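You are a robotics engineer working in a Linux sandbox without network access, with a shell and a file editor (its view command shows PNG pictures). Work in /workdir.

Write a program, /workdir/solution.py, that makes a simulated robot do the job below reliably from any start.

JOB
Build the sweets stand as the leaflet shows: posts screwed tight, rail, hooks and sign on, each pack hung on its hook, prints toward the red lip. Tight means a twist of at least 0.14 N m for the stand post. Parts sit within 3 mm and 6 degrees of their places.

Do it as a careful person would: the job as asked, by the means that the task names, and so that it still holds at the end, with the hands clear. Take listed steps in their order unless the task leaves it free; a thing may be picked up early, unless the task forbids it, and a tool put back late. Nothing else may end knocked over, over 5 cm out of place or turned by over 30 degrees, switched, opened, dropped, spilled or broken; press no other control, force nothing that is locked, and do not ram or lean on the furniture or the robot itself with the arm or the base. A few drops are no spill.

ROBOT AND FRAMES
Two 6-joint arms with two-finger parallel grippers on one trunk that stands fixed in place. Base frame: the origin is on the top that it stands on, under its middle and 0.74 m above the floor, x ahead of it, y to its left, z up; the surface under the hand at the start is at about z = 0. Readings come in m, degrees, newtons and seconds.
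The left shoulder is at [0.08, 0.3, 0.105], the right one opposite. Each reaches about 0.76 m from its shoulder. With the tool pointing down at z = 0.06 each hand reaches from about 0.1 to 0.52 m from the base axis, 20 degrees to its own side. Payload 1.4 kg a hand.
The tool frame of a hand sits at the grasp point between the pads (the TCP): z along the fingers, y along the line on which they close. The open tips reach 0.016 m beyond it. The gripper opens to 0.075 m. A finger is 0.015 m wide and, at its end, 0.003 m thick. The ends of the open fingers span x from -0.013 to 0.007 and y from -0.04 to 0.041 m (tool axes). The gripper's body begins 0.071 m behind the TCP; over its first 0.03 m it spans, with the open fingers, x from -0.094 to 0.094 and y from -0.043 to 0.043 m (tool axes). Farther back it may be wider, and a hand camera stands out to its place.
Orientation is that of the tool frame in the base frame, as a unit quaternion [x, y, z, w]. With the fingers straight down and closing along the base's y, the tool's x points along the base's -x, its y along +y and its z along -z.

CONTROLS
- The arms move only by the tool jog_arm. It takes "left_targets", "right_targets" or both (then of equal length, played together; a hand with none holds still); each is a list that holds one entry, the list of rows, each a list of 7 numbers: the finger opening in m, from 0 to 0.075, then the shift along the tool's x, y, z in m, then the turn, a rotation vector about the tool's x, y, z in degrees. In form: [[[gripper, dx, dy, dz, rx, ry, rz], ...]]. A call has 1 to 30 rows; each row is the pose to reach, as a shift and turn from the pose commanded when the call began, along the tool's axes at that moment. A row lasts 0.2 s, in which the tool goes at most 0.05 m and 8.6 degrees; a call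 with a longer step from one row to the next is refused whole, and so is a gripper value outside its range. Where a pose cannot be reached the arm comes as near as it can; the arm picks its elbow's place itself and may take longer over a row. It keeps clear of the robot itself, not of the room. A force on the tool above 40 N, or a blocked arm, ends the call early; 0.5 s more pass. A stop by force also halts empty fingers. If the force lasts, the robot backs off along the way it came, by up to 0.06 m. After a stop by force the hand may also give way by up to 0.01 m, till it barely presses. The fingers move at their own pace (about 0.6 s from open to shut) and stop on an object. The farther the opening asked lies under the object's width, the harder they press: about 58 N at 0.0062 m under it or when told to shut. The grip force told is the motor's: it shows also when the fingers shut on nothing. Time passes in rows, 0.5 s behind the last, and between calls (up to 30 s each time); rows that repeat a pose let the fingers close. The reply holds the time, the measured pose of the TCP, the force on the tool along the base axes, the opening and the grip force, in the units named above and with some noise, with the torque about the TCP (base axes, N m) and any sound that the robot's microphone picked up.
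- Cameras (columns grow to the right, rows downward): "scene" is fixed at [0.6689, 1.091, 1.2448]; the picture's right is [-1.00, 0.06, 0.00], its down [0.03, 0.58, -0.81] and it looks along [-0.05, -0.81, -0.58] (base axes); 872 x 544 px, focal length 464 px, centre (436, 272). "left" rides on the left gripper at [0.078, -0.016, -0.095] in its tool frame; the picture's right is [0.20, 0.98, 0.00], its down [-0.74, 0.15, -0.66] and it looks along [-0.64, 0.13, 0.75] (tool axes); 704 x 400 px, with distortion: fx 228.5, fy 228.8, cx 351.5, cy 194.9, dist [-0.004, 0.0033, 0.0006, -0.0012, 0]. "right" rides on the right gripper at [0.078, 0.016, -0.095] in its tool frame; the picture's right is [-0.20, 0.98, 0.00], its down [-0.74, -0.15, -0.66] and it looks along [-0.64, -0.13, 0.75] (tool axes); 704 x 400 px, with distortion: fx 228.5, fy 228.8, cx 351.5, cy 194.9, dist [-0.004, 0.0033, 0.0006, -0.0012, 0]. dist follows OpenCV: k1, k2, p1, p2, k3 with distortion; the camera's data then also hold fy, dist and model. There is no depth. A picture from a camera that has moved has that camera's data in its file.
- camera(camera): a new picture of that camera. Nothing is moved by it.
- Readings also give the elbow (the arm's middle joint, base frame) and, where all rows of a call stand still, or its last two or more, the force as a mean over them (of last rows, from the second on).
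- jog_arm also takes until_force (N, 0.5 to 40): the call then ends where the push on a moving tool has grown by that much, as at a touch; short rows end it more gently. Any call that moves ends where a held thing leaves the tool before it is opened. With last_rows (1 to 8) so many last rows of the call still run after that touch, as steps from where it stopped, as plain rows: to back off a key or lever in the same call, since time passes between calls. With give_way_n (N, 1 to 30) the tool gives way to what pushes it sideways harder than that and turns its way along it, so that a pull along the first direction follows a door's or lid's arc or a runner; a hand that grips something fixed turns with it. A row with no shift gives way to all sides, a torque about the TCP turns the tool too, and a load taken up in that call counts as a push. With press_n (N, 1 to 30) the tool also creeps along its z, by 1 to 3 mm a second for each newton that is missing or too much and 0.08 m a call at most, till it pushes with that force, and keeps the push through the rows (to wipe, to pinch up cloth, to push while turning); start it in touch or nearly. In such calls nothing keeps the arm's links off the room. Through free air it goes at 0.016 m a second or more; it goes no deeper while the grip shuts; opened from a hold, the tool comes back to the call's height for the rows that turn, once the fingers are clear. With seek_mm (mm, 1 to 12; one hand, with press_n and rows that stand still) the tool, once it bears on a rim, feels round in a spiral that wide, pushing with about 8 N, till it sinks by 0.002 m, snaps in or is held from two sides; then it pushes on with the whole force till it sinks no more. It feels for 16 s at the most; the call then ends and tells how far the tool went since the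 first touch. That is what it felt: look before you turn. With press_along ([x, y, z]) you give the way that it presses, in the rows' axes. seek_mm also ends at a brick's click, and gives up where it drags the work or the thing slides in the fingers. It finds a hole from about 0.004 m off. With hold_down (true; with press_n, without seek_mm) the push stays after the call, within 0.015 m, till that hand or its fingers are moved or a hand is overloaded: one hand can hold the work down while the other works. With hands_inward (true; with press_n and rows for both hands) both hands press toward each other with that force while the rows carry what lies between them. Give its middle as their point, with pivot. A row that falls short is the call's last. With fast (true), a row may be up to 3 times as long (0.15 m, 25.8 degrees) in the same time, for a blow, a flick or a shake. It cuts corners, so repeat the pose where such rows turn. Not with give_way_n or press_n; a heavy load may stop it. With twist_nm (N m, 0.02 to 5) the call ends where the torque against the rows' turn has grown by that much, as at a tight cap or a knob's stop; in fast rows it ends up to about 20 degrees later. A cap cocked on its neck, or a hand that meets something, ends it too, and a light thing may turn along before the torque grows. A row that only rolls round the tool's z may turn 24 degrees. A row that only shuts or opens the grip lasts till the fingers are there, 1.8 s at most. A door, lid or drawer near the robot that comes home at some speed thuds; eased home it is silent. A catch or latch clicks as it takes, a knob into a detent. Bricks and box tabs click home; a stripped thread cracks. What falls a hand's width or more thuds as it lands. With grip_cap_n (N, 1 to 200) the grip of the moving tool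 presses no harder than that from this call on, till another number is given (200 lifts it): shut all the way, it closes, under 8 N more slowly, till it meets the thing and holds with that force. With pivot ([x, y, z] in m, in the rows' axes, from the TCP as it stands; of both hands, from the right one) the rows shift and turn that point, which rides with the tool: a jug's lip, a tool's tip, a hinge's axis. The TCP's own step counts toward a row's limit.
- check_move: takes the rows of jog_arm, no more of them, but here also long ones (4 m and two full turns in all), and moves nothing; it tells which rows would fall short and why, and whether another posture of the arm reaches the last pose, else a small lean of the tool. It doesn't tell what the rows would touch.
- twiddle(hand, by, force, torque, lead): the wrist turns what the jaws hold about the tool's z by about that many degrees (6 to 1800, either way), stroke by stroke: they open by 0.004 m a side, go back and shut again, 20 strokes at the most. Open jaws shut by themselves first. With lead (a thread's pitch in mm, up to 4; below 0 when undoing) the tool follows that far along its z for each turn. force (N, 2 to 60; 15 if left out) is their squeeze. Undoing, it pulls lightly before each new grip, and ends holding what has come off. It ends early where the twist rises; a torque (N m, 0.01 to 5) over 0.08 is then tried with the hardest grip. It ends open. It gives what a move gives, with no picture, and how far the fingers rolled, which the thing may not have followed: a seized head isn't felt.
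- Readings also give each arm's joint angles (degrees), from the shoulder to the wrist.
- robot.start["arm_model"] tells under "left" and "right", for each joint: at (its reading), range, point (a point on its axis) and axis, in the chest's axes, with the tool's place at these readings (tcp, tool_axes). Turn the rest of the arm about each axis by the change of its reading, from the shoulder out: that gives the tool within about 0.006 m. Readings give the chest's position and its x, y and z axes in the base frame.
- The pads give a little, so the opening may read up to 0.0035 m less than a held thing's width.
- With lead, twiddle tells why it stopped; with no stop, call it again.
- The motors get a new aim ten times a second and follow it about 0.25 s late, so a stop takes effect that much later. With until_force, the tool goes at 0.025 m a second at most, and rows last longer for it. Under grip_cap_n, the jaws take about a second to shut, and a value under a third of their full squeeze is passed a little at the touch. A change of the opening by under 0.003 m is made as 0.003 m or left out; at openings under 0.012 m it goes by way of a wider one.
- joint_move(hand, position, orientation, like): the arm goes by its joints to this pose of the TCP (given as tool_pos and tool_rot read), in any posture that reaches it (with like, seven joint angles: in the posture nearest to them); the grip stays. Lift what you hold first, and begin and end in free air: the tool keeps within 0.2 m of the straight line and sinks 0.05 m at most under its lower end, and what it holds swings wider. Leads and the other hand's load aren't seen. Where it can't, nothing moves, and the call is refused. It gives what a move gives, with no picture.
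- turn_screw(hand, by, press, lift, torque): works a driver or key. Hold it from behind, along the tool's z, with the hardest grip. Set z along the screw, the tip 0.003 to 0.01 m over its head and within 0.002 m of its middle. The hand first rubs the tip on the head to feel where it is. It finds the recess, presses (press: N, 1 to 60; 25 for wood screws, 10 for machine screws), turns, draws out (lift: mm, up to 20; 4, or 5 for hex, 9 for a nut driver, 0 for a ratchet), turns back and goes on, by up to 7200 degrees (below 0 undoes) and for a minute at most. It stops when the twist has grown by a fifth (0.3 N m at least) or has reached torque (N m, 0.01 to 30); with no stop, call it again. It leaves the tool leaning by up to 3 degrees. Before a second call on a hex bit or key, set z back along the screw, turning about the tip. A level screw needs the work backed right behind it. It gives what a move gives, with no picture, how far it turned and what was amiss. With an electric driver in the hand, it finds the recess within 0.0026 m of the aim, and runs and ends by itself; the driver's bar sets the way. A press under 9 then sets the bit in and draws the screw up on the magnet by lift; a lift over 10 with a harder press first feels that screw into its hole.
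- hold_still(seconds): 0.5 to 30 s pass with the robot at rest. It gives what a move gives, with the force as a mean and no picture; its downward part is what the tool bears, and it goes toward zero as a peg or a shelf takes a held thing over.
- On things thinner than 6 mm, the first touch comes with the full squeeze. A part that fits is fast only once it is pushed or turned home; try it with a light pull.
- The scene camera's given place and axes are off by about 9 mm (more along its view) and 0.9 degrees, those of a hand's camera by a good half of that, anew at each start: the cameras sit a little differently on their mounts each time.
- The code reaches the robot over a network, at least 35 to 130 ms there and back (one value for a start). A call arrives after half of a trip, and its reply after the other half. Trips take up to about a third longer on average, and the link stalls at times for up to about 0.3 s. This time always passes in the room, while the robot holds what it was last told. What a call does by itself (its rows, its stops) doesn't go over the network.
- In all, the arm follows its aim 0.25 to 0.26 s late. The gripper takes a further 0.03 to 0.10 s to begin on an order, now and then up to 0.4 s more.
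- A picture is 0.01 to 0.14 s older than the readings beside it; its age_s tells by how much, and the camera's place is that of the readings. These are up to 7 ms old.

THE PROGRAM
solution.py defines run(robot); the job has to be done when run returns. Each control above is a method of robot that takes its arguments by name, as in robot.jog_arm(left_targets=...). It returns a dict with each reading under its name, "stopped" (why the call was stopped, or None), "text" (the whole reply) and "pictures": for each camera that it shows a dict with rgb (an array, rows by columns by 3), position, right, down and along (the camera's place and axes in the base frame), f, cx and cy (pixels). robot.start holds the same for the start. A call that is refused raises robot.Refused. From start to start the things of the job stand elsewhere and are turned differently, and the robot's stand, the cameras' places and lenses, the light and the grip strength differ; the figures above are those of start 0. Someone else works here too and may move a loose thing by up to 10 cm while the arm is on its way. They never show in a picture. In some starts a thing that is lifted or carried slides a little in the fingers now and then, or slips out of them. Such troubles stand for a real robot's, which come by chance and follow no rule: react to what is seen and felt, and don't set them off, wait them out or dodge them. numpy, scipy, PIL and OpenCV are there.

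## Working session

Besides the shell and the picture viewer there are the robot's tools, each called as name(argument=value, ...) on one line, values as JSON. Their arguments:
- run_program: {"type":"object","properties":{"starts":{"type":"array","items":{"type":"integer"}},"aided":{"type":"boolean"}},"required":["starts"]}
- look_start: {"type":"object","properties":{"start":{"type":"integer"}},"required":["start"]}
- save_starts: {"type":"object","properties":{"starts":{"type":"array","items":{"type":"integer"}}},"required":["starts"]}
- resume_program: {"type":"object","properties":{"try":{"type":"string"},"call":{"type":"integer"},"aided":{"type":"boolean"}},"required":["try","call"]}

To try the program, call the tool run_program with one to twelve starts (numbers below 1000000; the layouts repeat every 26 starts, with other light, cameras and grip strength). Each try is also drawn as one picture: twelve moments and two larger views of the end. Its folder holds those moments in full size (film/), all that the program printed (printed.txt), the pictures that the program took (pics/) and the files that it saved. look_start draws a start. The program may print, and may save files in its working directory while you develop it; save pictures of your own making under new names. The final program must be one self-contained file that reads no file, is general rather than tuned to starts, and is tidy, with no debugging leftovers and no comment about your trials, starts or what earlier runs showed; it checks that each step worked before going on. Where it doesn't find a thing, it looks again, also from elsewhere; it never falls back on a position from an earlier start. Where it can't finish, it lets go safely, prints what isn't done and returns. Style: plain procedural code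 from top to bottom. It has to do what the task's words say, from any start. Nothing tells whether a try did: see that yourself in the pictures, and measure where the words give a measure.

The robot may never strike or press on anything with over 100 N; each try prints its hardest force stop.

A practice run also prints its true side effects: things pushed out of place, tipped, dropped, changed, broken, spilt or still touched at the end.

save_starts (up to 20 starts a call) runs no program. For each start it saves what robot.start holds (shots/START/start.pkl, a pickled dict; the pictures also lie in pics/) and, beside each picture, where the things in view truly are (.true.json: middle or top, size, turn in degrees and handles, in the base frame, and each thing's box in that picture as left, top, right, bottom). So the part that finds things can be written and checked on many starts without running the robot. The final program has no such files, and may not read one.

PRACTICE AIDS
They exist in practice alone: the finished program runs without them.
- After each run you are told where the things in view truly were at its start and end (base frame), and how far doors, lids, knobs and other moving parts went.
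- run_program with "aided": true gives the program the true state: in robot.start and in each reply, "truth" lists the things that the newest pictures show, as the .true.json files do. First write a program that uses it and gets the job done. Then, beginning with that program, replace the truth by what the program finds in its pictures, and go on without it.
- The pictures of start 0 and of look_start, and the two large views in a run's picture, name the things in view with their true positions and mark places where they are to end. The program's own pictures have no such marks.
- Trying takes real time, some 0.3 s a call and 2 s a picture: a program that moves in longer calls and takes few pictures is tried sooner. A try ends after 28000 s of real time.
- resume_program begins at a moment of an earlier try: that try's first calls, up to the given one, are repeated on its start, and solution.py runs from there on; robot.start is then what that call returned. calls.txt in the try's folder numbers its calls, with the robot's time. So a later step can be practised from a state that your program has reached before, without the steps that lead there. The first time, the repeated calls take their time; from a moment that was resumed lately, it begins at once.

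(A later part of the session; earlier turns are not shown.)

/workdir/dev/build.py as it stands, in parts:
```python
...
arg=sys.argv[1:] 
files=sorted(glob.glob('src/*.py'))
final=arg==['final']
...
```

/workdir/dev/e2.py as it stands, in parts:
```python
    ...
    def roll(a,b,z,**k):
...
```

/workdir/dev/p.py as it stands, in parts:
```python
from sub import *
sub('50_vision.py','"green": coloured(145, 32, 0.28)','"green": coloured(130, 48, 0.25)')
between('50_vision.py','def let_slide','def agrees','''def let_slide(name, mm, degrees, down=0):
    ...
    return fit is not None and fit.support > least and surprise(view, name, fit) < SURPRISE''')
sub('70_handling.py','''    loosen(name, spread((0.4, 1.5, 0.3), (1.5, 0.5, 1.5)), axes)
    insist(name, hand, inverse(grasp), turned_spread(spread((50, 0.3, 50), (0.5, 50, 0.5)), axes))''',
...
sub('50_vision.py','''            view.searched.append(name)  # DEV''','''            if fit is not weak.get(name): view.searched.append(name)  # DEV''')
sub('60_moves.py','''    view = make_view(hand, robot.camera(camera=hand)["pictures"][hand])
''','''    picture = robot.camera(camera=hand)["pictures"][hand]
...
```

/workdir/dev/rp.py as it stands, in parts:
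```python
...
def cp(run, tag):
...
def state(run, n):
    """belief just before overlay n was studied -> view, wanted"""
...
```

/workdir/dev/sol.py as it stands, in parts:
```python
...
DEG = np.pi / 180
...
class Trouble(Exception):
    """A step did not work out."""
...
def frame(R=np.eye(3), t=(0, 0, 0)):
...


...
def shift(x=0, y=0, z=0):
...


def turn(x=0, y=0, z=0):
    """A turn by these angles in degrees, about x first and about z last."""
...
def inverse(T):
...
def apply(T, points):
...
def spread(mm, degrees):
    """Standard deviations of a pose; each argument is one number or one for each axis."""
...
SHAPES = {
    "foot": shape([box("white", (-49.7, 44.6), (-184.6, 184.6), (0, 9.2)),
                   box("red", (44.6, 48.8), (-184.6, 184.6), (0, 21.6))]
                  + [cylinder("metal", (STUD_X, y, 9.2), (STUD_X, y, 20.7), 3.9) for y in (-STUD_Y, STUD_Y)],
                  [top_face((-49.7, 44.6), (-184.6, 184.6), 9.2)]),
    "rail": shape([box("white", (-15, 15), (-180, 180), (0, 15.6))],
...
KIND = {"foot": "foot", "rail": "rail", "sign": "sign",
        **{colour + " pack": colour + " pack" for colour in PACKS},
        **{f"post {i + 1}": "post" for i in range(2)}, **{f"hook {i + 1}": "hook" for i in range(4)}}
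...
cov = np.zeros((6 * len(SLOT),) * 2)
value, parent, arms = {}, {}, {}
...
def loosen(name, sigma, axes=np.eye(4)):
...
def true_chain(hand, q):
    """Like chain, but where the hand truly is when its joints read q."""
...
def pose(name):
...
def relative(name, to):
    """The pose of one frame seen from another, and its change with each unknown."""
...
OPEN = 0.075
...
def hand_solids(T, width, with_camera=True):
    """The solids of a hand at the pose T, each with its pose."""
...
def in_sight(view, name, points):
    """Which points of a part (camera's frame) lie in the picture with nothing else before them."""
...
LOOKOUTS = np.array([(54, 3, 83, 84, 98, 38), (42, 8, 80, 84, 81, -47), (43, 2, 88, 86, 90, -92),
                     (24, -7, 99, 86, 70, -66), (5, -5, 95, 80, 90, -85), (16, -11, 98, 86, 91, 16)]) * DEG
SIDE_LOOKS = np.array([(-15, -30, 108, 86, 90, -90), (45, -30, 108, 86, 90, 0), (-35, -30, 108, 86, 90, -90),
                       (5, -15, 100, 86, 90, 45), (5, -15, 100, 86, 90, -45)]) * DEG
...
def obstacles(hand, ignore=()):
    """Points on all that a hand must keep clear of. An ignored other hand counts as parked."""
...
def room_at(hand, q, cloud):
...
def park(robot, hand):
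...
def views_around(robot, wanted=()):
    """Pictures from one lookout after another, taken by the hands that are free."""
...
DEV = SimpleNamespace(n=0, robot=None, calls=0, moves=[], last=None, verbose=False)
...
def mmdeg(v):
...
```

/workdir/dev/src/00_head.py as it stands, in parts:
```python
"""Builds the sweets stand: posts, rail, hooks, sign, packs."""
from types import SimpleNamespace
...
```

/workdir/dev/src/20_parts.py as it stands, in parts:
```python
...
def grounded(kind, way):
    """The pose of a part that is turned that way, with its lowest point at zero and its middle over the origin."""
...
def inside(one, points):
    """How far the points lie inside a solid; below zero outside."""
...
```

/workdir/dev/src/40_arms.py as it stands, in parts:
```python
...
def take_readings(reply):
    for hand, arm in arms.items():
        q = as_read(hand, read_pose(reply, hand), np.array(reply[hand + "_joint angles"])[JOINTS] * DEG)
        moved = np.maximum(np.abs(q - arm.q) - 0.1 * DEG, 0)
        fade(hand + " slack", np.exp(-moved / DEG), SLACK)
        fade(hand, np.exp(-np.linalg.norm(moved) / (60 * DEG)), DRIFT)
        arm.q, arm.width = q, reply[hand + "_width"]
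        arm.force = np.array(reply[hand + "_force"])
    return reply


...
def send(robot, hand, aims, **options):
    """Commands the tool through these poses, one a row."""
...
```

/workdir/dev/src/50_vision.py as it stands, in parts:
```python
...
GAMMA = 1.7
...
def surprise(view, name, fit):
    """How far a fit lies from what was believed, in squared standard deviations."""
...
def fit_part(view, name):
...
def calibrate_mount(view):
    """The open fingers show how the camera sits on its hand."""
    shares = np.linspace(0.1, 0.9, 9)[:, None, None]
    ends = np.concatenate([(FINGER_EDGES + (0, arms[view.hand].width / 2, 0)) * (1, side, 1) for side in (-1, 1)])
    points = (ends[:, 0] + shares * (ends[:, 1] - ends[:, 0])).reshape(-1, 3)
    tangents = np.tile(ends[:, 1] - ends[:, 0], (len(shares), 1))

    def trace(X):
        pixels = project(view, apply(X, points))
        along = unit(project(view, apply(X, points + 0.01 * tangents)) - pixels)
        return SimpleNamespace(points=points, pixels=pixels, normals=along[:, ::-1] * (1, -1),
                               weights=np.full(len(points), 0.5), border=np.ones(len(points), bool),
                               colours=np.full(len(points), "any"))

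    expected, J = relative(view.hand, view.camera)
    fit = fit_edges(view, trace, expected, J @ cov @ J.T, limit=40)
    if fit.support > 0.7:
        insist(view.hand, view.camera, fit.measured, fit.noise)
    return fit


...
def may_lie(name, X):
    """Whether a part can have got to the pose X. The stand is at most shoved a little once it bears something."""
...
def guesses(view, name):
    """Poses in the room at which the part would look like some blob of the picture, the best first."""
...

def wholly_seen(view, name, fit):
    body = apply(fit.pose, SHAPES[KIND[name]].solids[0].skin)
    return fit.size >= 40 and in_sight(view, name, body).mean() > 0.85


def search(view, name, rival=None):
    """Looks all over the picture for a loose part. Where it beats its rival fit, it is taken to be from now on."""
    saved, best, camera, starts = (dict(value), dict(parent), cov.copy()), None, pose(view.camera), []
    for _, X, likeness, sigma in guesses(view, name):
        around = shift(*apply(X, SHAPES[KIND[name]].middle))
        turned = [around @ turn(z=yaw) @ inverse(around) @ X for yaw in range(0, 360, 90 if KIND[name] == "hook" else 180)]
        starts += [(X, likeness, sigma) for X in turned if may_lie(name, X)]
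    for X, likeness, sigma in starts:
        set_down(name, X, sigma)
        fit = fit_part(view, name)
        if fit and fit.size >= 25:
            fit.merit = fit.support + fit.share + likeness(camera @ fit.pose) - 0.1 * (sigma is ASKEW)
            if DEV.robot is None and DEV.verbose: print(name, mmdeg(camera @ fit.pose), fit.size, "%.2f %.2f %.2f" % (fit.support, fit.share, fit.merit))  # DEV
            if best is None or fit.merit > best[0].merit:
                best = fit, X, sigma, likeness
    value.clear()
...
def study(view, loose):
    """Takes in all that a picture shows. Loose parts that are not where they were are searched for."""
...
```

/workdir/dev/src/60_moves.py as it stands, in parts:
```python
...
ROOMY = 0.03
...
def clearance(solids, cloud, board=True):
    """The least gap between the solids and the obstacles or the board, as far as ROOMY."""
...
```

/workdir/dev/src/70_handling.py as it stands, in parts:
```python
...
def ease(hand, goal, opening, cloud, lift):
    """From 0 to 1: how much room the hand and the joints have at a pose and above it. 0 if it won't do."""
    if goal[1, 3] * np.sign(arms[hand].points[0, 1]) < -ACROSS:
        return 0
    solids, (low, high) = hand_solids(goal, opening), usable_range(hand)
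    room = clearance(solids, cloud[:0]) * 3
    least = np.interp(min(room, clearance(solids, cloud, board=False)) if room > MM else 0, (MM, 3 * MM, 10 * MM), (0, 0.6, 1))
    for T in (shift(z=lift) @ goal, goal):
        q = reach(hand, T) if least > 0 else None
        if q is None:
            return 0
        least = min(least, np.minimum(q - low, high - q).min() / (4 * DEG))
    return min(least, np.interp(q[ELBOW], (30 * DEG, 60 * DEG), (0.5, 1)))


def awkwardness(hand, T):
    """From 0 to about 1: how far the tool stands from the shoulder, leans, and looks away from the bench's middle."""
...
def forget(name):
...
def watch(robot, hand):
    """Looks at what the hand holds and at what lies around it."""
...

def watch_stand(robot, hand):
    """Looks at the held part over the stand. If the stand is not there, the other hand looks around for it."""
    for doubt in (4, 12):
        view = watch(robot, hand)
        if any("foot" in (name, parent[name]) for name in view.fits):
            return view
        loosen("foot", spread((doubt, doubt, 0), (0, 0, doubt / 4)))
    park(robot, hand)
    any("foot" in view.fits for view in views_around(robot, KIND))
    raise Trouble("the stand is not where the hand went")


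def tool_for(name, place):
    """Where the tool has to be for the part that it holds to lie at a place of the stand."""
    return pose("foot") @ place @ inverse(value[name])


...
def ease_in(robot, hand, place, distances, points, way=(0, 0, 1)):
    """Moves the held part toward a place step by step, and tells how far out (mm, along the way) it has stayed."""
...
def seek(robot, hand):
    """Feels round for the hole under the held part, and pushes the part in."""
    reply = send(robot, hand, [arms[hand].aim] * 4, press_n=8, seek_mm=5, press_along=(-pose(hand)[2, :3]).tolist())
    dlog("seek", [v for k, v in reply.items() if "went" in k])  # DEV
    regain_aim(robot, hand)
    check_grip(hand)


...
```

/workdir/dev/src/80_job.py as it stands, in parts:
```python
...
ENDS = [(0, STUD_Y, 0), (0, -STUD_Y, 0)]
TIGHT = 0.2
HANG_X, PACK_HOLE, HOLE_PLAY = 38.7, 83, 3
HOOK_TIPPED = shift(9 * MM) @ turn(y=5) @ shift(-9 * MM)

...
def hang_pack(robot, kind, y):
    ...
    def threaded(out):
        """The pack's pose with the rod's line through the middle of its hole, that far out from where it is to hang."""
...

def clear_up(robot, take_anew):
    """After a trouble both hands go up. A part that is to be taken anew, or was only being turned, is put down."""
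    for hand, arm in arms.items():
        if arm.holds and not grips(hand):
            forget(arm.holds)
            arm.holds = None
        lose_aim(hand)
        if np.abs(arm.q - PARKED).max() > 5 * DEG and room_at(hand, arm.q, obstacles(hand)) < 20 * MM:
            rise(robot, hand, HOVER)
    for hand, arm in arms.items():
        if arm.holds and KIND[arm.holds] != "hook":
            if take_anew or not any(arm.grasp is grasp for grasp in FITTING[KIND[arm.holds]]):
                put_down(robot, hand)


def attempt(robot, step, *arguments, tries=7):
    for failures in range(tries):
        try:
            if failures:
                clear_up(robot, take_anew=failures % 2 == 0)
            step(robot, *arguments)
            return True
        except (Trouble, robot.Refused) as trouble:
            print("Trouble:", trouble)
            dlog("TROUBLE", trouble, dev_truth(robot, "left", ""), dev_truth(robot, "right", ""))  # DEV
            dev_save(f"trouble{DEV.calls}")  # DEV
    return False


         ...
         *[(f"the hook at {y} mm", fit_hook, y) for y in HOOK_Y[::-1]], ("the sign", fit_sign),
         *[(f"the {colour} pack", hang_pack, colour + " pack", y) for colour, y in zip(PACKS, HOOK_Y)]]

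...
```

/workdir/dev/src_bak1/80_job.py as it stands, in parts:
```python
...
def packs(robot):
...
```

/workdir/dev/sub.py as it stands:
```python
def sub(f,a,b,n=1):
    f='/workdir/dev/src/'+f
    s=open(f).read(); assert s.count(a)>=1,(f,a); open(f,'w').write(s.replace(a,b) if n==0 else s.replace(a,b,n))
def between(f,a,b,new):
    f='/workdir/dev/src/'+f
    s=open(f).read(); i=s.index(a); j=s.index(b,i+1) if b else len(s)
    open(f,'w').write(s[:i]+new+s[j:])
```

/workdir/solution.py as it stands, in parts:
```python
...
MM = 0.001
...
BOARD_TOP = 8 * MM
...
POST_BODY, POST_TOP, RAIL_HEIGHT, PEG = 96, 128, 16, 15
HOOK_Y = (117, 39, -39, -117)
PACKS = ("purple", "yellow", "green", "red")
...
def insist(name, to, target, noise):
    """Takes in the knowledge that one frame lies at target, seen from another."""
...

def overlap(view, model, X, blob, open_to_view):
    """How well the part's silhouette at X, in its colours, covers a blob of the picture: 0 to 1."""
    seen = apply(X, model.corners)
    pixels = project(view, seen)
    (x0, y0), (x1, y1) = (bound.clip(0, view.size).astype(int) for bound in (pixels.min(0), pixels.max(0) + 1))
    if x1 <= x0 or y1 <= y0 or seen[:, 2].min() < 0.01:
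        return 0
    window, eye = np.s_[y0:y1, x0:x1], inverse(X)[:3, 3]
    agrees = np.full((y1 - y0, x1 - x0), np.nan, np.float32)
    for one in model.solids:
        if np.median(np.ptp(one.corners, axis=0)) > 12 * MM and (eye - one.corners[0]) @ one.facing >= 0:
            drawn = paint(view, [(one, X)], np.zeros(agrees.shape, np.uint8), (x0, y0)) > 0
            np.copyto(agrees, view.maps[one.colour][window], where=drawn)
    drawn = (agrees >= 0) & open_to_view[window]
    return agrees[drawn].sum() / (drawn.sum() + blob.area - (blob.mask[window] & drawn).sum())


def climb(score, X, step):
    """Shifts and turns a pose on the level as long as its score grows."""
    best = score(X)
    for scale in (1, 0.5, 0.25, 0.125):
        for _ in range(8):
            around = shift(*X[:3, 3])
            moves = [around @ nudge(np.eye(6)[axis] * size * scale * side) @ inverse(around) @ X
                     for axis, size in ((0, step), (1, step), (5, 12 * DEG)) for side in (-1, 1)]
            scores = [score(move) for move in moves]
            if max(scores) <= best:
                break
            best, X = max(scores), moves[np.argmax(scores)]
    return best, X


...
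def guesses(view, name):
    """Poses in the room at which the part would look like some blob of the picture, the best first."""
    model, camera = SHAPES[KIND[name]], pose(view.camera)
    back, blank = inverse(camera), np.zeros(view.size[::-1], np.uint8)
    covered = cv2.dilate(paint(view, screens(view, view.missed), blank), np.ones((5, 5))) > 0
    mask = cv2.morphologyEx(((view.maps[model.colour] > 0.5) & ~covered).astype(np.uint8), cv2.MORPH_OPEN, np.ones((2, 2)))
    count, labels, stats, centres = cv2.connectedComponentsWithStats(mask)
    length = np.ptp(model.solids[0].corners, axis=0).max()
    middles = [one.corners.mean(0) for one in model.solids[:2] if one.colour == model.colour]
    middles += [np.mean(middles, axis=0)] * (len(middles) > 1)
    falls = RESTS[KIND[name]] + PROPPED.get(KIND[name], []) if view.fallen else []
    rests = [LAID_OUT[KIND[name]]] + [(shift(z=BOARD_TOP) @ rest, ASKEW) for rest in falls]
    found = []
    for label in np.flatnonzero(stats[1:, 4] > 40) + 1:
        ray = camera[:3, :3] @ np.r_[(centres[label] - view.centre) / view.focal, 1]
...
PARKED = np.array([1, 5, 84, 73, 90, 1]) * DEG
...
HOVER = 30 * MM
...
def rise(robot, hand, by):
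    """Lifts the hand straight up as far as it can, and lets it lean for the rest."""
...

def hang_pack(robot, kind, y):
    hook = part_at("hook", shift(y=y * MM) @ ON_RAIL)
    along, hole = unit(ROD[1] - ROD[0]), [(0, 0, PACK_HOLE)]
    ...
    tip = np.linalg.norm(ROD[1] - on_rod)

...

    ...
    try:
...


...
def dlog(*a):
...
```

```bash
cd /workdir/dev; for s in $(seq 29 40); do f=../runs/049_start$s/log.txt; echo $s DOWN $(grep -c DOWN $f) seek $(grep -c "\] seek" $f) SLID $(grep SLID $f | awk '{print $3}' | sort | uniq -c | tr -s ' \n' ' ') tight $(grep -c "tight way" $f) repinch $(( $(grep -c "SEEN hook" $f) - 4 )) oor $(grep -c "out of reach" $f); done; W=150 ./lg 049_start35 370 440 "inhand\|\] o[0-9]" | sed 's/\[(.*//'
```

```text
29 DOWN 2 seek 1 SLID 1 sign tight 0 repinch 0 oor 0
30 DOWN 2 seek 0 SLID 1 post 1 sign tight 0 repinch 0 oor 0
31 DOWN 2 seek 0 SLID 2 hook 1 post 1 yellow tight 1 repinch 0 oor 0
32 DOWN 2 seek 1 SLID 1 hook 6 post 1 rail 1 yellow tight 0 repinch 0 oor 0
33 DOWN 3 seek 0 SLID 2 hook 1 sign tight 0 repinch 0 oor 0
34 DOWN 2 seek 0 SLID 1 green 1 hook tight 0 repinch 0 oor 0
35 DOWN 5 seek 1 SLID 1 post 1 purple 4 sign 1 yellow tight 1 repinch 0 oor 0
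36 DOWN 2 seek 0 SLID 1 hook 2 post 1 purple 1 rail 2 sign 1 yellow tight 1 repinch 0 oor 0
37 DOWN 2 seek 2 SLID 1 hook 1 sign tight 0 repinch 0 oor 0
38 DOWN 2 seek 0 SLID 1 post 1 sign 2 yellow tight 0 repinch 0 oor 0
39 DOWN 2 seek 0 SLID 2 hook 1 purple 1 sign tight 0 repinch 0 oor 0
40 DOWN 2 seek 0 SLID 1 hook 1 post 1 purple 1 sign 1 yellow tight 0 repinch 0 oor 0
[374] grasp off (0.3 0.4 -0.5 0.0 0.1 -0.3)
[375] jog_arm {'grip_cap_n': 200} []
[375] width 0.0024
[385] off [[-0.4, 0.0, 1.8], [-1.7, 0.0, 0.2]] (-1.0 0.0 1.0 0.3 -0.2 -0.2)
[386] off [[0.2, -0.3, -0.1], [0.7, -0.3, 0.4]] (0.4 -0.3 0.1 -0.1 -0.1 0.1)
[387] off [[-0.0, -0.5, -0.7], [0.6, -0.5, 0.8]] (0.3 -0.5 0.0 -0.3 -0.1 0.1)
[388] ease 16 [[0.4, -0.2, 16.0], [0.1, -0.2, 17.4]] [1.  2.2 0.6]
[389] ease 12 [[0.4, -0.5, 13.9], [0.1, -0.5, 13.9]] [1.3 2.9 0.8]
[390] ease 7 [[0.1, 0.7, 9.6], [1.0, 0.7, 8.6]] [1.3 2.1 0.8]
[391] ease 2 [[0.4, -0.0, 7.0], [0.0, -0.0, 6.0]] [0.8 1.9 0.3]
[392] SLID sign (np.float64(0.7804783931516094), np.float64(0.8032786885245902)) 0.9594955393155831 0.9672131147540983 (-0.0 -1.6 -1.8 -2.1 -0.1 -0.2)
[392] DOWN [[0.0, -1.8, -1.2], [-1.2, -1.6, 10.6]]
[393] off [[-0.0, 0.3, 0.8], [1.0, 0.3, 0.8]] (0.5 0.3 0.8 -0.0 -0.2 0.2)
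[394] off [[0.4, 0.7, 1.4], [-0.4, 0.7, 0.5]] (0.0 0.7 1.0 0.1 -0.1 -0.1)
[395] off [[0.7, 0.7, 2.1], [-0.4, 0.7, 0.3]] (0.2 0.7 1.2 0.3 -0.2 -0.2)
[396] ease 16 [[-1.4, -2.8, 15.7], [-0.5, -2.8, 18.9]] [0.2 2.3 1.1]
[397] ease 12 [[-0.4, -3.0, 12.1], [-0.5, -3.0, 15.0]] [1.1 1.5 0.9]
[398] ease 7 [[0.1, -3.1, 7.0], [-0.5, -3.1, 9.2]] [1.  1.6 1.4]
[399] ease 2 [[0.8, -2.9, 1.7], [-0.2, -2.9, 4.9]] [0.2 1.1 2.2]
[400] ease -1 [[0.4, -2.8, 2.2], [-0.4, -2.8, 3.5]] [1.5 1.8 2.2]
[401] SLID sign (np.float64(0.6765548761163642), np.float64(0.6984126984126984)) 0.8462286577932302 0.8571428571428571 (-0.3 1.4 1.0 1.8 0.5 0.5)
[401] DOWN [[-1.5, 0.4, 8.0], [0.3, 0.6, -0.8]]
[402] off [[-0.3, -0.1, -1.5], [-0.6, -0.1, -1.3]] (-0.4 -0.1 -1.4 -0.0 0.3 -0.1)
[403] off [[0.5, -0.5, -2.4], [-1.2, -0.5, 0.8]] (-0.3 -0.5 -0.8 -0.5 0.0 -0.3)
[404] off [[0.1, -0.1, 1.4], [-0.2, -0.1, 1.2]] (-0.1 -0.1 1.3 0.0 -0.1 -0.1)
[405] off [[-0.3, -0.2, 0.7], [-0.7, -0.2, 1.9]] (-0.5 -0.2 1.3 -0.2 -0.1 -0.1)
[406] ease 16 [[-1.3, -0.9, 16.7], [-0.8, -0.9, 18.1]] [1.1 2.5 1.4]
[407] ease 12 [[-0.3, 1.0, 15.7], [0.1, 1.0, 14.4]] [1.  4.  3.4]
[408] ease 7 [[0.1, 2.2, 9.9], [0.5, 2.2, 8.6]] [0.5 1.7 1.4]
[409] ease 2 [[0.0, 2.4, 3.3], [0.5, 2.4, 2.4]] [0.8 2.3 0.9]
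[410] ease -1 [[-0.0, 2.3, 4.0], [0.8, 2.3, 0.7]] [1.  3.9 3.3]
[411] SLID sign (np.float64(0.7374307943732951), np.float64(0.746031746031746)) 0.9029469678794284 0.9032258064516129 (-0.4 1.3 -0.7 1.8 0.6 0.6)
[411] DOWN [[-2.8, 1.1, 8.2], [1.3, 1.4, -4.9]]
[413] TROUBLE the sign did not go onto the pins 
[420] off [[-1.5, -0.8, -0.8], [0.2, -0.8, 0.2]] (-0.7 -0.8 -0.3 -0.2 -0.1 0.3)
[421] off [[0.7, 0.6, -2.0], [-1.1, 0.6, 0.2]] (-0.2 0.6 -0.9 -0.4 0.4 -0.3)
[422] off [[-1.4, -0.7, 0.1], [-0.2, -0.7, 0.5]] (-0.8 -0.7 0.3 -0.1 -0.2 0.2)
[423] off [[-0.8, -0.6, -2.2], [-0.1, -0.6, -0.6]] (-0.5 -0.6 -1.4 -0.3 0.4 0.1)
[424] off [[-1.5, -0.4, -2.9], [-0.5, -0.4, 0.3]] (-1.0 -0.4 -1.3 -0.6 0.4 0.2)
[425] off [[-0.4, -0.5, 0.3], [-0.6, -0.5, 0.6]] (-0.5 -0.5 0.5 -0.1 -0.1 -0.0)
[426] off [[-0.6, -0.7, -0.3], [-1.0, -0.7, 1.3]] (-0.8 -0.7 0.5 -0.3 -0.1 -0.1)
[427] off [[-0.8, -1.3, -2.6], [-1.1, -1.3, -0.2]] (-1.0 -1.3 -1.4 -0.4 0.0 -0.1)
[428] off [[-0.6, -0.7, -1.7], [-1.0, -0.7, -0.3]] (-0.8 -0.7 -1.0 -0.3 0.0 -0.1)
[429] off [[-0.5, -0.7, -1.7], [-1.0, -0.6, 0.4]] (-0.8 -0.6 -0.7 -0.4 -0.1 -0.1)
[430] ease 16 [[-0.9, -0.8, 17.4], [-0.1, -0.8, 16.9]] [ 0.6  2.2 -0.3]
[431] ease 12 [[0.5, 0.4, 12.1], [-0.5, 0.4, 11.1]] [1.  0.6 0.1]
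[432] ease 7 [[-1.2, 0.7, 10.3], [0.4, 0.7, 7.4]] [1.  2.2 1.3]
[433] ease 2 [[0.1, 0.3, 1.8], [-0.0, 0.3, 1.3]] [-0.7 -1.3 -1.4]
[434] ease -1 [[0.5, 0.0, 2.9], [0.3, 0.0, 0.9]] [0.4 3.3 3.2]
[435] SLID sign (np.float64(0.7274219014297107), np.float64(0.7692307692307693)) 0.8715102400168117 0.8852459016393442 (-0.3 0.9 -1.1 1.2 0.4 0.6)
[435] DOWN [[-2.3, 0.7, 4.9], [1.1, 0.8, -3.5]]
[438] SEEN sign (-0.2 0.0 -0.6 0.1 -0.1 -0.0) +- (0.3 0.4 1.4 0.5 0.3 0.1)
[438] FETCH purple pack right (-0.0 14.6 88.9 -112.8 112.8 26.1) pitch 26
```

```bash
cd /workdir/dev; cat > t13.py <<'E'
from rp import *
import re,collections
R=collections.defaultdict(list)
for s in range(29,41):
    run=f'049_start{s}'; L=open(f'/workdir/runs/{run}/log.txt').read().splitlines()
    for a,b in zip(L,L[1:]):
        m=re.match(r'\[\d+\] o(\d+) . ([^|]*)\|',a)
        if m and 'inhand' in b:
            v,w=state(run,int(m[1])); name=arms[v.hand].holds
            X=relative(name,'foot')[0]
            if X[2,3]<.02 or abs(X[1,3])>.18 or X[0,3]>.07: continue
            f=in_sight(v,'foot',apply(relative('foot',v.camera)[0],SHAPES['foot'].edges[:,0])).mean()
            R[KIND[name][-4:]].append((round(float(f),2),'fot' in m[2]))
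for k,v in R.items():
    print(k,len(v),'seen',sorted(a for a,b in v if b)[:12],'unseen',sorted(a for a,b in v if not b))
E
python t13.py
```

```text
post 56 seen [0.27, 0.27, 0.28, 0.28, 0.28, 0.29, 0.29, 0.29, 0.29, 0.29, 0.3, 0.3] unseen []
rail 42 seen [0.07, 0.12, 0.17, 0.18, 0.18, 0.18, 0.18, 0.18, 0.19, 0.19, 0.22, 0.23] unseen [0.13, 0.13, 0.15, 0.15, 0.15, 0.15]
hook 107 seen [0.18, 0.19, 0.19, 0.19, 0.2, 0.2, 0.2, 0.2, 0.2, 0.21, 0.21, 0.21] unseen []
sign 52 seen [0.39, 0.39, 0.4, 0.4, 0.4, 0.4, 0.4, 0.4, 0.4, 0.41, 0.41, 0.41] unseen []
pack 267 seen [0.01, 0.02, 0.02, 0.02, 0.02, 0.03, 0.03, 0.03, 0.03, 0.03, 0.03, 0.03] unseen [0.03, 0.03, 0.04, 0.07, 0.08, 0.1, 0.22, 0.23]
```

```bash
cd /workdir/dev; cat > e_.py <<'E'
from sub import *
between('70_handling.py','def watch_stand','def tool_for','''def watch_stand(robot, hand):
    """Looks at the held part over the stand. If the stand should show and does not, the other hand looks for it."""
    stand = [name for name in KIND if "foot" in (name, parent.get(name))]
    for doubt in (4, 12):
        view = watch(robot, hand)
        if any(name in view.fits for name in stand) or all(hidden(view, name) for name in stand):
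            return
        loosen("foot", spread((doubt, doubt, 0), (0, 0, doubt / 4)))
    park(robot, hand)
    for view in views_around(robot, KIND):
        if "foot" in view.fits:
            break
    raise Trouble("the stand is not where the hand went")


''')
sub('50_vision.py','''def wholly_seen(''','''def hidden(view, name):
    edges = apply(relative(name, view.camera)[0], SHAPES[KIND[name]].edges[:, 0])
    return in_sight(view, name, edges).mean() < 0.2


def wholly_seen(''')
sub('50_vision.py','''def search(view''','''def ways_round(name, X):
    """The poses in which a part looks much as it does at X. A post that still stands keeps its turn."""
    if KIND[name] == "post" and name in value and min(X[2, 2], value[name][2, 2]) > 0.99:
        return [frame(value[name][:3, :3], X[:3, 3])]
    around = shift(*apply(X, SHAPES[KIND[name]].middle))
    return [around @ turn(z=yaw) @ inverse(around) @ X for yaw in range(0, 360, 90 if KIND[name] == "hook" else 180)]


def search(view''')
between('50_vision.py','''    saved, best, camera, starts =''','''    for X, likeness, sigma in starts:''','''    saved, best, camera = (dict(value), dict(parent), cov.copy()), None, pose(view.camera)
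    starts = [(X, likeness, sigma) for _, guess, likeness, sigma in guesses(view, name)
              for X in ways_round(name, guess) if may_lie(name, X)]
''')
E
python e_.py; ./build.py; cat > t13.py <<'E'
from rp import *
for run,n in (('049_start36',51),('049_start36',55),('049_start34',51)):
    v,w=state(run,n); study(v,w); stand = [name for name in KIND if "foot" in (name, parent.get(name))]; print(stand,[hidden(v,n) for n in stand])
for run,n,name in (('049_start32',34,'post 1'),('049_start32',37,'post 1'),('049_start34',13,'post 1')):
    cp(run,'step1'); v,w=state(run,n); v.fallen=True; X=pose(name); DEV.verbose=True; f=fit_part(v,name); print(f.support,f.share,surprise(v,name,f)); study(v,w); print(v.searched, mmdeg(inverse(X)@pose(name)))
E
python t13.py
```

```text
1897 lines
['foot', 'post 1', 'post 2'] [np.True_, np.True_, np.True_]
['foot', 'post 1', 'post 2'] [np.True_, np.True_, np.True_]
['foot', 'post 1', 'post 2'] [np.True_, np.True_, np.True_]
0.6572426202981664 0.8833333333333333 0.4027938143890802
post 1 (181.1 -273.4 7.8 -0.0 -0.1 23.3) 121 0.74 0.89 2.42
post 1 (181.3 -273.2 7.2 -0.1 0.2 26.1) 122 0.76 0.90 2.36
post 1 (171.1 -281.3 22.1 -30.9 86.4 27.9) 94 0.44 0.57 1.57
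post 1 (244.5 -226.1 20.7 111.7 36.1 -101.1) 114 0.33 0.42 1.25
[] (-0.0 -0.0 -0.0 -0.0 -0.0 -0.3)
0.7031731268543057 0.9126984126984127 0.6337176927859416
post 1 (181.1 -273.5 7.8 0.1 0.0 -173.9) 129 0.70 0.91 2.34
post 1 (181.3 -273.1 6.5 -0.7 -1.0 -179.8) 122 0.89 0.95 2.47
post 1 (172.2 -282.0 22.7 -36.4 86.8 32.7) 96 0.42 0.54 1.48
post 1 (235.7 -220.9 26.5 103.0 41.1 -100.3) 121 0.33 0.43 1.22
[] (0.0 0.1 -0.0 -0.0 0.0 0.4)
0.7134856429089962 0.8875 2.2242961690766205
post 1 (170.4 214.9 8.1 0.0 -0.0 60.9) 79 0.74 0.89 2.45
post 1 (170.5 214.7 6.6 0.3 0.0 58.5) 81 0.70 0.88 2.29
post 1 (208.3 139.0 20.4 -87.5 54.2 88.9) 91 0.16 0.30 1.07
post 1 (161.8 232.2 20.8 49.0 79.2 -49.8) 88 0.05 0.31 0.90
[] (-0.0 -0.0 -0.0 0.0 -0.0 0.4)
```

```bash
cd /workdir/dev; cat > t13.py <<'E'
import pickle,glob,sol
for s in range(29,41):
    T={}
    for f in sorted(glob.glob(f'/workdir/runs/049_start{s}/s*.pkl'))[-12:]:
        for t in pickle.load(open(f,'rb'))[-1] or []:
            if t['centre'][2]>.09 and t['centre'][0]<.25 and any(k in t['name'] for k in ('display','pack','sign','rail')): T[t['name'][:4],round((t['centre'][1]+.035)/.039)]=(t.get('tilt'),t['yaw'])
    print(s,[(k[0],*v) for k,v in sorted(T.items())])
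print(t)
E
python t13.py | tr -d "',"
```

```text
29 [(disp 6 90.0) (disp 5 90.0) (disp 5 90.0) (disp 5 90.0) (ging 1 91.0) (haw  1 90.0) (head 0 90.0) (hook 0 90.0) (mint 1 90.0) (plum 0 91.0)]
30 [(disp 6 90.0) (disp 5 90.0) (disp 5 90.0) (disp 5 90.0) (ging 0 90.0) (haw  1 90.0) (head 0 90.0) (hook 0 90.0) (mint 0 90.0) (plum 2 90.0)]
31 [(disp 6 90.0) (disp 5 90.0) (disp 5 90.0) (disp 5 90.0) (ging 1 90.0) (haw  1 90.0) (head 0 90.0) (hook 0 90.0) (mint 1 90.0) (plum 1 90.0)]
32 [(disp 5 90.0) (disp 5 90.0) (disp 5 90.0) (disp 5 90.0) (ging 1 90.0) (haw  1 91.0) (head 0 90.0) (hook 0 90.0) (mint 1 90.0) (plum 1 90.0)]
33 [(disp 6 90.0) (disp 5 90.0) (disp 5 90.0) (disp 5 90.0) (ging 0 90.0) (haw  1 90.0) (head 0 90.0) (hook 0 90.0) (mint 0 90.0) (plum 1 90.0)]
34 [(disp 6 90.0) (disp 5 90.0) (disp 5 90.0) (disp 5 90.0) (ging 1 90.0) (haw  1 90.0) (head 0 90.0) (hook 0 90.0) (mint 1 89.0) (plum 2 90.0)]
35 [(disp 6 90.0) (disp 5 90.0) (disp 5 90.0) (disp 5 90.0) (ging 0 90.0) (haw  1 90.0) (head 0 90.0) (hook 0 90.0) (mint 0 90.0) (plum 1 90.0)]
36 [(disp 6 90.0) (disp 5 90.0) (disp 5 90.0) (disp 5 90.0) (ging 2 90.0) (haw  1 90.0) (head 0 90.0) (hook 0 90.0) (mint 0 89.0) (plum 1 90.0)]
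37 [(disp 6 90.0) (disp 5 90.0) (disp 5 90.0) (disp 5 90.0) (ging 1 90.0) (haw  0 90.0) (head 0 90.0) (hook 0 90.0) (mint 1 90.0) (plum 1 91.0)]
38 [(disp 6 90.0) (disp 5 90.0) (disp 5 90.0) (disp 5 90.0) (ging 1 90.0) (haw  1 91.0) (head 0 90.0) (hook 0 90.0) (mint 1 90.0) (plum 1 90.0)]
39 [(disp 6 90.0) (disp 5 90.0) (disp 5 90.0) (disp 5 90.0) (ging 0 90.0) (haw  1 90.0) (head 0 90.0) (hook 0 90.0) (mint 0 90.0) (plum 1 90.0)]
40 [(disp 6 90.0) (disp 6 90.0) (disp 5 90.0) (disp 5 90.0) (ging 1 90.0) (haw  1 90.0) (head 0 90.0) (hook 0 90.0) (mint 1 90.0) (plum 1 90.0)]
{name: spice box centre: [0.355 0.517 0.035] size: [0.062 0.04 0.07] yaw: 87.0 tilt: 0 foot_top_z: [0.0 0.07]}
```

```bash
cd /workdir/dev; cat > t13.py <<'E'
from rp import *
cp('049_start40','step12')
for q in [*SIDE_LOOKS,*LOOKOUTS]:
    T=true_chain('right',q)[0]; print((q/DEG).round(), (T[:3,3]*1000).round(), '%.0f'%(1000*min(apply(X,o.corners)[:,2].min() for o,X in hand_solids(T,OPEN))), '%.0f'%(room_at('right',q,obstacles('right'))*1000))
E
python t13.py
```

```text
[-15. -30. 108.  86.  90. -90.] [ 222. -384.  217.] 189 30
[ 45. -30. 108.  86.  90.   0.] [ 147. -190.  202.] 183 12
[-35. -30. 108.  86.  90. -90.] [ 182. -439.  217.] 189 30
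[  5. -15. 100.  86.  90.  45.] [ 246. -244.  203.] 179 30
[  5. -15. 100.  86.  90. -45.] [ 255. -306.  201.] 179 30
[54.  3. 83. 84. 98. 38.] [208. -58. 202.] 182 20
[ 42.   8.  80.  84.  81. -47.] [279. -87. 192.] 172 30
[ 43.   2.  88.  86.  90. -92.] [ 293. -117.  191.] 169 30
[ 24.  -7.  99.  86.  70. -66.] [ 251. -179.  176.] 155 18
[  5.  -5.  95.  80.  90. -85.] [ 339. -309.  195.] 170 30
[ 16. -11.  98.  86.  91.  16.] [ 241. -228.  195.] 175 30
```

```bash
cd /workdir/dev; cat > e_.py <<'E'
from sub import *
sub('80_job.py','''        if np.abs(arm.q - PARKED).max() > 5 * DEG and room_at(hand, arm.q, obstacles(hand)) < 20 * MM:
            rise(robot, hand, HOVER)''','''        cramped = room_at(hand, arm.q, obstacles(hand)) < 20 * MM
        rise(robot, hand, max(HOVER * cramped, 0 if arm.holds else OVER_LOOSE_PARTS - pose(hand)[2, 3]))''')
sub('80_job.py','TIGHT = 0.2\n','TIGHT = 0.2\nOVER_LOOSE_PARTS = BOARD_TOP + POST_TOP * MM + HOVER\n')
sub('80_job.py','''def clear_up(''','''def inspect(robot):
    """A last look at the stand. A pack that no longer hangs on its hook is hung again."""
    unseen = {"sign"} | {colour + " pack" for colour in PACKS}
    if all(parent[name] == "foot" for name in unseen):
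        for name in unseen:
            loosen(name, spread(0.5, 1))
        for view in views_around(robot):
            unseen -= set(view.fits)
            if not unseen:
                return
    for colour, y in zip(PACKS, HOOK_Y):
        if colour + " pack" in unseen:
            pass


def clear_up(''')
between('80_job.py','def inspect','def clear_up','''def inspect(robot):
    """A last look at the stand. The sign and the packs are at their places only if all that bears them is."""
    unseen = {"sign"} | {colour + " pack" for colour in PACKS}
    for name in unseen:
        loosen(name, spread(0.5, 1))
    for view in views_around(robot):
        unseen -= set(view.fits)
        if not unseen:
            return
    raise Trouble(f"the {min(unseen)} is no longer seen at its place")


''')
sub('80_job.py','''for colour, y in zip(PACKS, HOOK_Y)]]''','''for colour, y in zip(PACKS, HOOK_Y)],
         ("the last check", inspect)]''')
sub('80_job.py','except (Trouble, robot.Refused) as trouble','except (Trouble, robot.Refused, np.linalg.LinAlgError) as trouble')
E
python e_.py; ./build.py final; awk 'length>120{print FILENAME": "FNR": "length}' ../solution.py | wc -l;  awk 'length>120{print FNR": "$0}' ../solution.py
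```

```text
1792 lines
13
214: PROPPED = {colour + " pack": [grounded(colour + " pack", turn(y=lean)) for lean in (-60, -30, 30, 60)] for colour in PACKS}
222:                           (8.5, 23, -48), (-44, 23, -48), (8.5, 0, -64), (8.5, 26, -64), (-50, 0, -64), (-50, 26, -64)]),
508:         arm.bias = np.clip(arm.bias + np.interp(np.abs(short), (0.4 * DEG, 1.5 * DEG), (0.3, 0.8)) * short, -3 * DEG, 3 * DEG)
625:     _, edge, counts = np.unique(np.c_[tangents, one, two][keep].round(3), axis=0, return_inverse=True, return_counts=True)
644:     contrast, slope = (np.linalg.norm(np.roll(tones, -1, 1) - np.roll(tones, 1, 1), axis=2) for tones in (rgb, rgb ** GAMMA))
809:     mask = cv2.morphologyEx(((view.maps[model.colour] > 0.5) & ~covered).astype(np.uint8), cv2.MORPH_OPEN, np.ones((2, 2)))
905:     """A pack's colour shows in the print on its front alone. Each clear sight of a face counts for or against its pose."""
1033:         least = min(least, low[2] - BOARD_TOP if board else least, -inside(one, apply(inverse(X), near)).max(initial=-ROOMY))
1184:     least = np.interp(min(room, clearance(solids, cloud, board=False)) if room > MM else 0, (MM, 3 * MM, 10 * MM), (0, 0.6, 1))
1204:     return ease(hand, goal, grasp.opening, cloud, lift) * (1 - 0.25 * awkwardness(hand, goal)) * grasp.worth * 0.5 ** failures
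1559:     """Joint readings for the longest clockwise turn, up to half a turn, that the tool can make about an upright axis."""
1597:         at, stopped = np.linalg.norm(np.array(stroke) - arms[hand].q, axis=1).argmin(), "torque" in (reply["stopped"] or "")
1710:         if ease_in(robot, hand, threaded(0), (tip - 6,), hole, along) > tip - 2.5 or hook not in watch(robot, hand).fits:
```

```bash
cd /workdir/dev; cat > e_.py <<'E'
from sub import *
between('80_job.py','def inspect','def clear_up','''def inspect(robot):
    """A last look at the sign and the packs, and so at all that bears them. A pack that has come off is hung again."""
    for colour, y in zip(PACKS, HOOK_Y):
        if parent[colour + " pack"] != "foot":
            hang_pack(robot, colour + " pack", y)
    unseen = {"sign"} | {colour + " pack" for colour in PACKS}
    for name in unseen:
        loosen(name, spread(0.5, 1))
    for view in views_around(robot):
        unseen -= set(view.fits)
        if not unseen:
            return
    for name in unseen - {"sign"}:
        forget(name)
    raise Trouble(f"the {min(unseen)} is no longer seen at its place")


''')
sub('00_head.py','''"""Builds the sweets stand: posts, rail, hooks, sign, packs."""''','''"""Builds the sweets stand as its leaflet shows: posts, rail, hooks, sign, packs.

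The hand cameras find the parts by their colours and outlines. The same pictures show what is off in the arms' readings
and how a part lies in the fingers. Each part is lined up by sight, put on, and looked at again before the next one.
A step that fails is tried anew, after a look around for whatever has slipped or been moved.
"""''')
sub('20_parts.py','''PROPPED = {colour + " pack": [grounded(colour + " pack", turn(y=lean)) for lean in (-60, -30, 30, 60)] for colour in PACKS}''',
'''PROPPED = {colour + " pack": [grounded(colour + " pack", turn(y=lean)) for lean in (-60, -30, 30, 60)]
           for colour in PACKS}''')
sub('20_parts.py','''                          (8.5, 23, -48), (-44, 23, -48), (8.5, 0, -64), (8.5, 26, -64), (-50, 0, -64), (-50, 26, -64)]),''',
'''                          (8.5, 23, -48), (-44, 23, -48)] + [(x, y, -64) for x in (8.5, -50) for y in (0, 26)]),''')
sub('40_arms.py','''        arm.bias = np.clip(arm.bias + np.interp(np.abs(short), (0.4 * DEG, 1.5 * DEG), (0.3, 0.8)) * short, -3 * DEG, 3 * DEG)''',
'''        gain = np.interp(np.abs(short), (0.4 * DEG, 1.5 * DEG), (0.3, 0.8))
        arm.bias = np.clip(arm.bias + gain * short, -3 * DEG, 3 * DEG)''')
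sub('50_vision.py','''    _, edge, counts = np.unique(np.c_[tangents, one, two][keep].round(3), axis=0, return_inverse=True, return_counts=True)''',
'''    marks = np.c_[tangents, one, two][keep].round(3)
    _, edge, counts = np.unique(marks, axis=0, return_inverse=True, return_counts=True)''')
sub('50_vision.py','''    contrast, slope = (np.linalg.norm(np.roll(tones, -1, 1) - np.roll(tones, 1, 1), axis=2) for tones in (rgb, rgb ** GAMMA))''',
'''    contrast, slope = (np.linalg.norm(np.roll(tones, -1, 1) - np.roll(tones, 1, 1), axis=2)
                       for tones in (rgb, rgb ** GAMMA))''')
sub('50_vision.py','''    mask = cv2.morphologyEx(((view.maps[model.colour] > 0.5) & ~covered).astype(np.uint8), cv2.MORPH_OPEN, np.ones((2, 2)))''',
'''    mask = ((view.maps[model.colour] > 0.5) & ~covered).astype(np.uint8)
    mask = cv2.morphologyEx(mask, cv2.MORPH_OPEN, np.ones((2, 2)))''')
sub('50_vision.py','''    """A pack's colour shows in the print on its front alone. Each clear sight of a face counts for or against its pose."""''',
'''    """A pack's front is printed in its colour, its back is white. Each sight of a face votes on which way it faces."""''')
sub('60_moves.py','''        least = min(least, low[2] - BOARD_TOP if board else least, -inside(one, apply(inverse(X), near)).max(initial=-ROOMY))''',
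'''        gap = -inside(one, apply(inverse(X), near)).max(initial=-ROOMY)
        least = min(least, gap, low[2] - BOARD_TOP if board else ROOMY)''')
sub('70_handling.py','''    room = clearance(solids, cloud[:0]) * 3
    least = np.interp(min(room, clearance(solids, cloud, board=False)) if room > MM else 0, (MM, 3 * MM, 10 * MM), (0, 0.6, 1))''',
'''    over_board = clearance(solids, cloud[:0]) * 3
    room = min(over_board, clearance(solids, cloud, board=False)) if over_board > MM else 0
    least = np.interp(room, (MM, 3 * MM, 10 * MM), (0, 0.6, 1))''')
sub('70_handling.py','''    return ease(hand, goal, grasp.opening, cloud, lift) * (1 - 0.25 * awkwardness(hand, goal)) * grasp.worth * 0.5 ** failures''',
'''    worth = grasp.worth * 0.5 ** failures * (1 - 0.25 * awkwardness(hand, goal))
    return worth * ease(hand, goal, grasp.opening, cloud, lift)''')
sub('80_job.py','''    """Joint readings for the longest clockwise turn, up to half a turn, that the tool can make about an upright axis."""''',
'''    """Joint readings for the tool's longest clockwise turn about an upright axis, up to half a turn."""''')
sub('80_job.py','''        at, stopped = np.linalg.norm(np.array(stroke) - arms[hand].q, axis=1).argmin(), "torque" in (reply["stopped"] or "")''',
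'''        at = np.linalg.norm(np.array(stroke) - arms[hand].q, axis=1).argmin()
        stopped = "torque" in (reply["stopped"] or "")''')
sub('80_job.py','''        if ease_in(robot, hand, threaded(0), (tip - 6,), hole, along) > tip - 2.5 or hook not in watch(robot, hand).fits:''',
'''        held_back = ease_in(robot, hand, threaded(0), (tip - 6,), hole, along) > tip - 2.5
        if held_back or hook not in watch(robot, hand).fits:''')
sub('70_handling.py','''    reply = send(robot, hand, [arms[hand].aim] * 4, press_n=8, seek_mm=5, press_along=(-pose(hand)[2, :3]).tolist())
    dlog("seek", [v for k, v in reply.items() if "went" in k])  # DEV''','''    send(robot, hand, [arms[hand].aim] * 4, press_n=8, seek_mm=5, press_along=(-pose(hand)[2, :3]).tolist())
    dlog("seek", [v for k, v in DEV.last.items() if "went" in k])  # DEV''')
sub('40_arms.py','''        arm.force = np.array(reply[hand + "_force"])''','''        arm.force = np.array(reply[hand + "_force"])  # DEV''')
sub('50_vision.py','''        insist(view.hand, view.camera, fit.measured, fit.noise)
    return fit
''','''        insist(view.hand, view.camera, fit.measured, fit.noise)
''')
E
python e_.py; ./build.py final; awk 'length>120{print FNR": "$0}' ../solution.py; cat > lint.py <<'E'
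import ast,re,collections
src=open('/workdir/solution.py').read(); t=ast.parse(src)
loads=collections.Counter(n.id for n in ast.walk(t) if isinstance(n,ast.Name) and isinstance(n.ctx,ast.Load))
top=set()
for n in t.body:
    if isinstance(n,(ast.FunctionDef,ast.ClassDef)): top.add(n.name)
    elif isinstance(n,ast.Assign): top|={m.id for g in n.targets for m in ast.walk(g) if isinstance(m,ast.Name)}
    elif isinstance(n,(ast.Import,ast.ImportFrom)): top|={a.asname or a.name for a in n.names}
print('unused',[n for n in top if not loads[n]])
import builtins
for f in t.body:
    if isinstance(f,ast.FunctionDef):
        st={n.id for n in ast.walk(f) if isinstance(n,ast.Name) and isinstance(n.ctx,ast.Store)}|{a.arg for a in ast.walk(f) if isinstance(a,ast.arg)}|{g.name for g in ast.walk(f) if isinstance(g,(ast.FunctionDef,ast.ExceptHandler)) and g is not f and g.name}
        ld={n.id for n in ast.walk(f) if isinstance(n,ast.Name) and isinstance(n.ctx,ast.Load)}
        if st-ld-{'_'}: print(f.name,'unused',st-ld-{'_'})
        if ld-st-top-set(dir(builtins)): print(f.name,'undefined',ld-st-top-set(dir(builtins)))
        if st&top: print(f.name,'shadows',st&top)
attrs=collections.Counter(n.attr for n in ast.walk(t) if isinstance(n,ast.Attribute) and isinstance(n.ctx,ast.Load))
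print('unread fields',{k.arg for n in ast.walk(t) if isinstance(n,ast.Call) and getattr(n.func,'id','')=='SimpleNamespace' for k in n.keywords if not attrs[k.arg]})
print(re.findall(r'.*(?:DEV|dlog|dev_|pickle|open\(|truth).*',src))
E
python lint.py
```

```text
1810 lines
unused ['run']
edge_scores shadows {'reach'}
best_nudge shadows {'reach'}
fit_edges shadows {'reach'}
overlap shadows {'agrees'}
guesses unused {'count'}
hang_pack shadows {'hole'}
unread fields set()
[]
```

```bash
cd /workdir/dev; python - <<'E'
import re,glob
for f in glob.glob('src/*.py'):
    s=open(f).read()
    s=re.sub(r'\breach\(','joints_for(',s)
    if '50_' in f:
        i,j=s.index('def overlap'),s.index('def climb'); s=s[:i]+s[i:j].replace('agrees','match')+s[j:]
        s=s.replace('count, labels, stats','_, labels, stats')
    if '80_' in f:
        i,j=s.index('def hang_pack'),s.index('def inspect'); s=s[:i]+re.sub(r'(?<!its )\bhole\b','eyelet',s[i:j])+s[j:]
    open(f,'w').write(s)
E
./build.py final; python lint.py; awk 'length>120{print FNR": "$0}' ../solution.py; ./build.py
```

```text
1810 lines
unused ['run']
unread fields set()
[]
1930 lines
```

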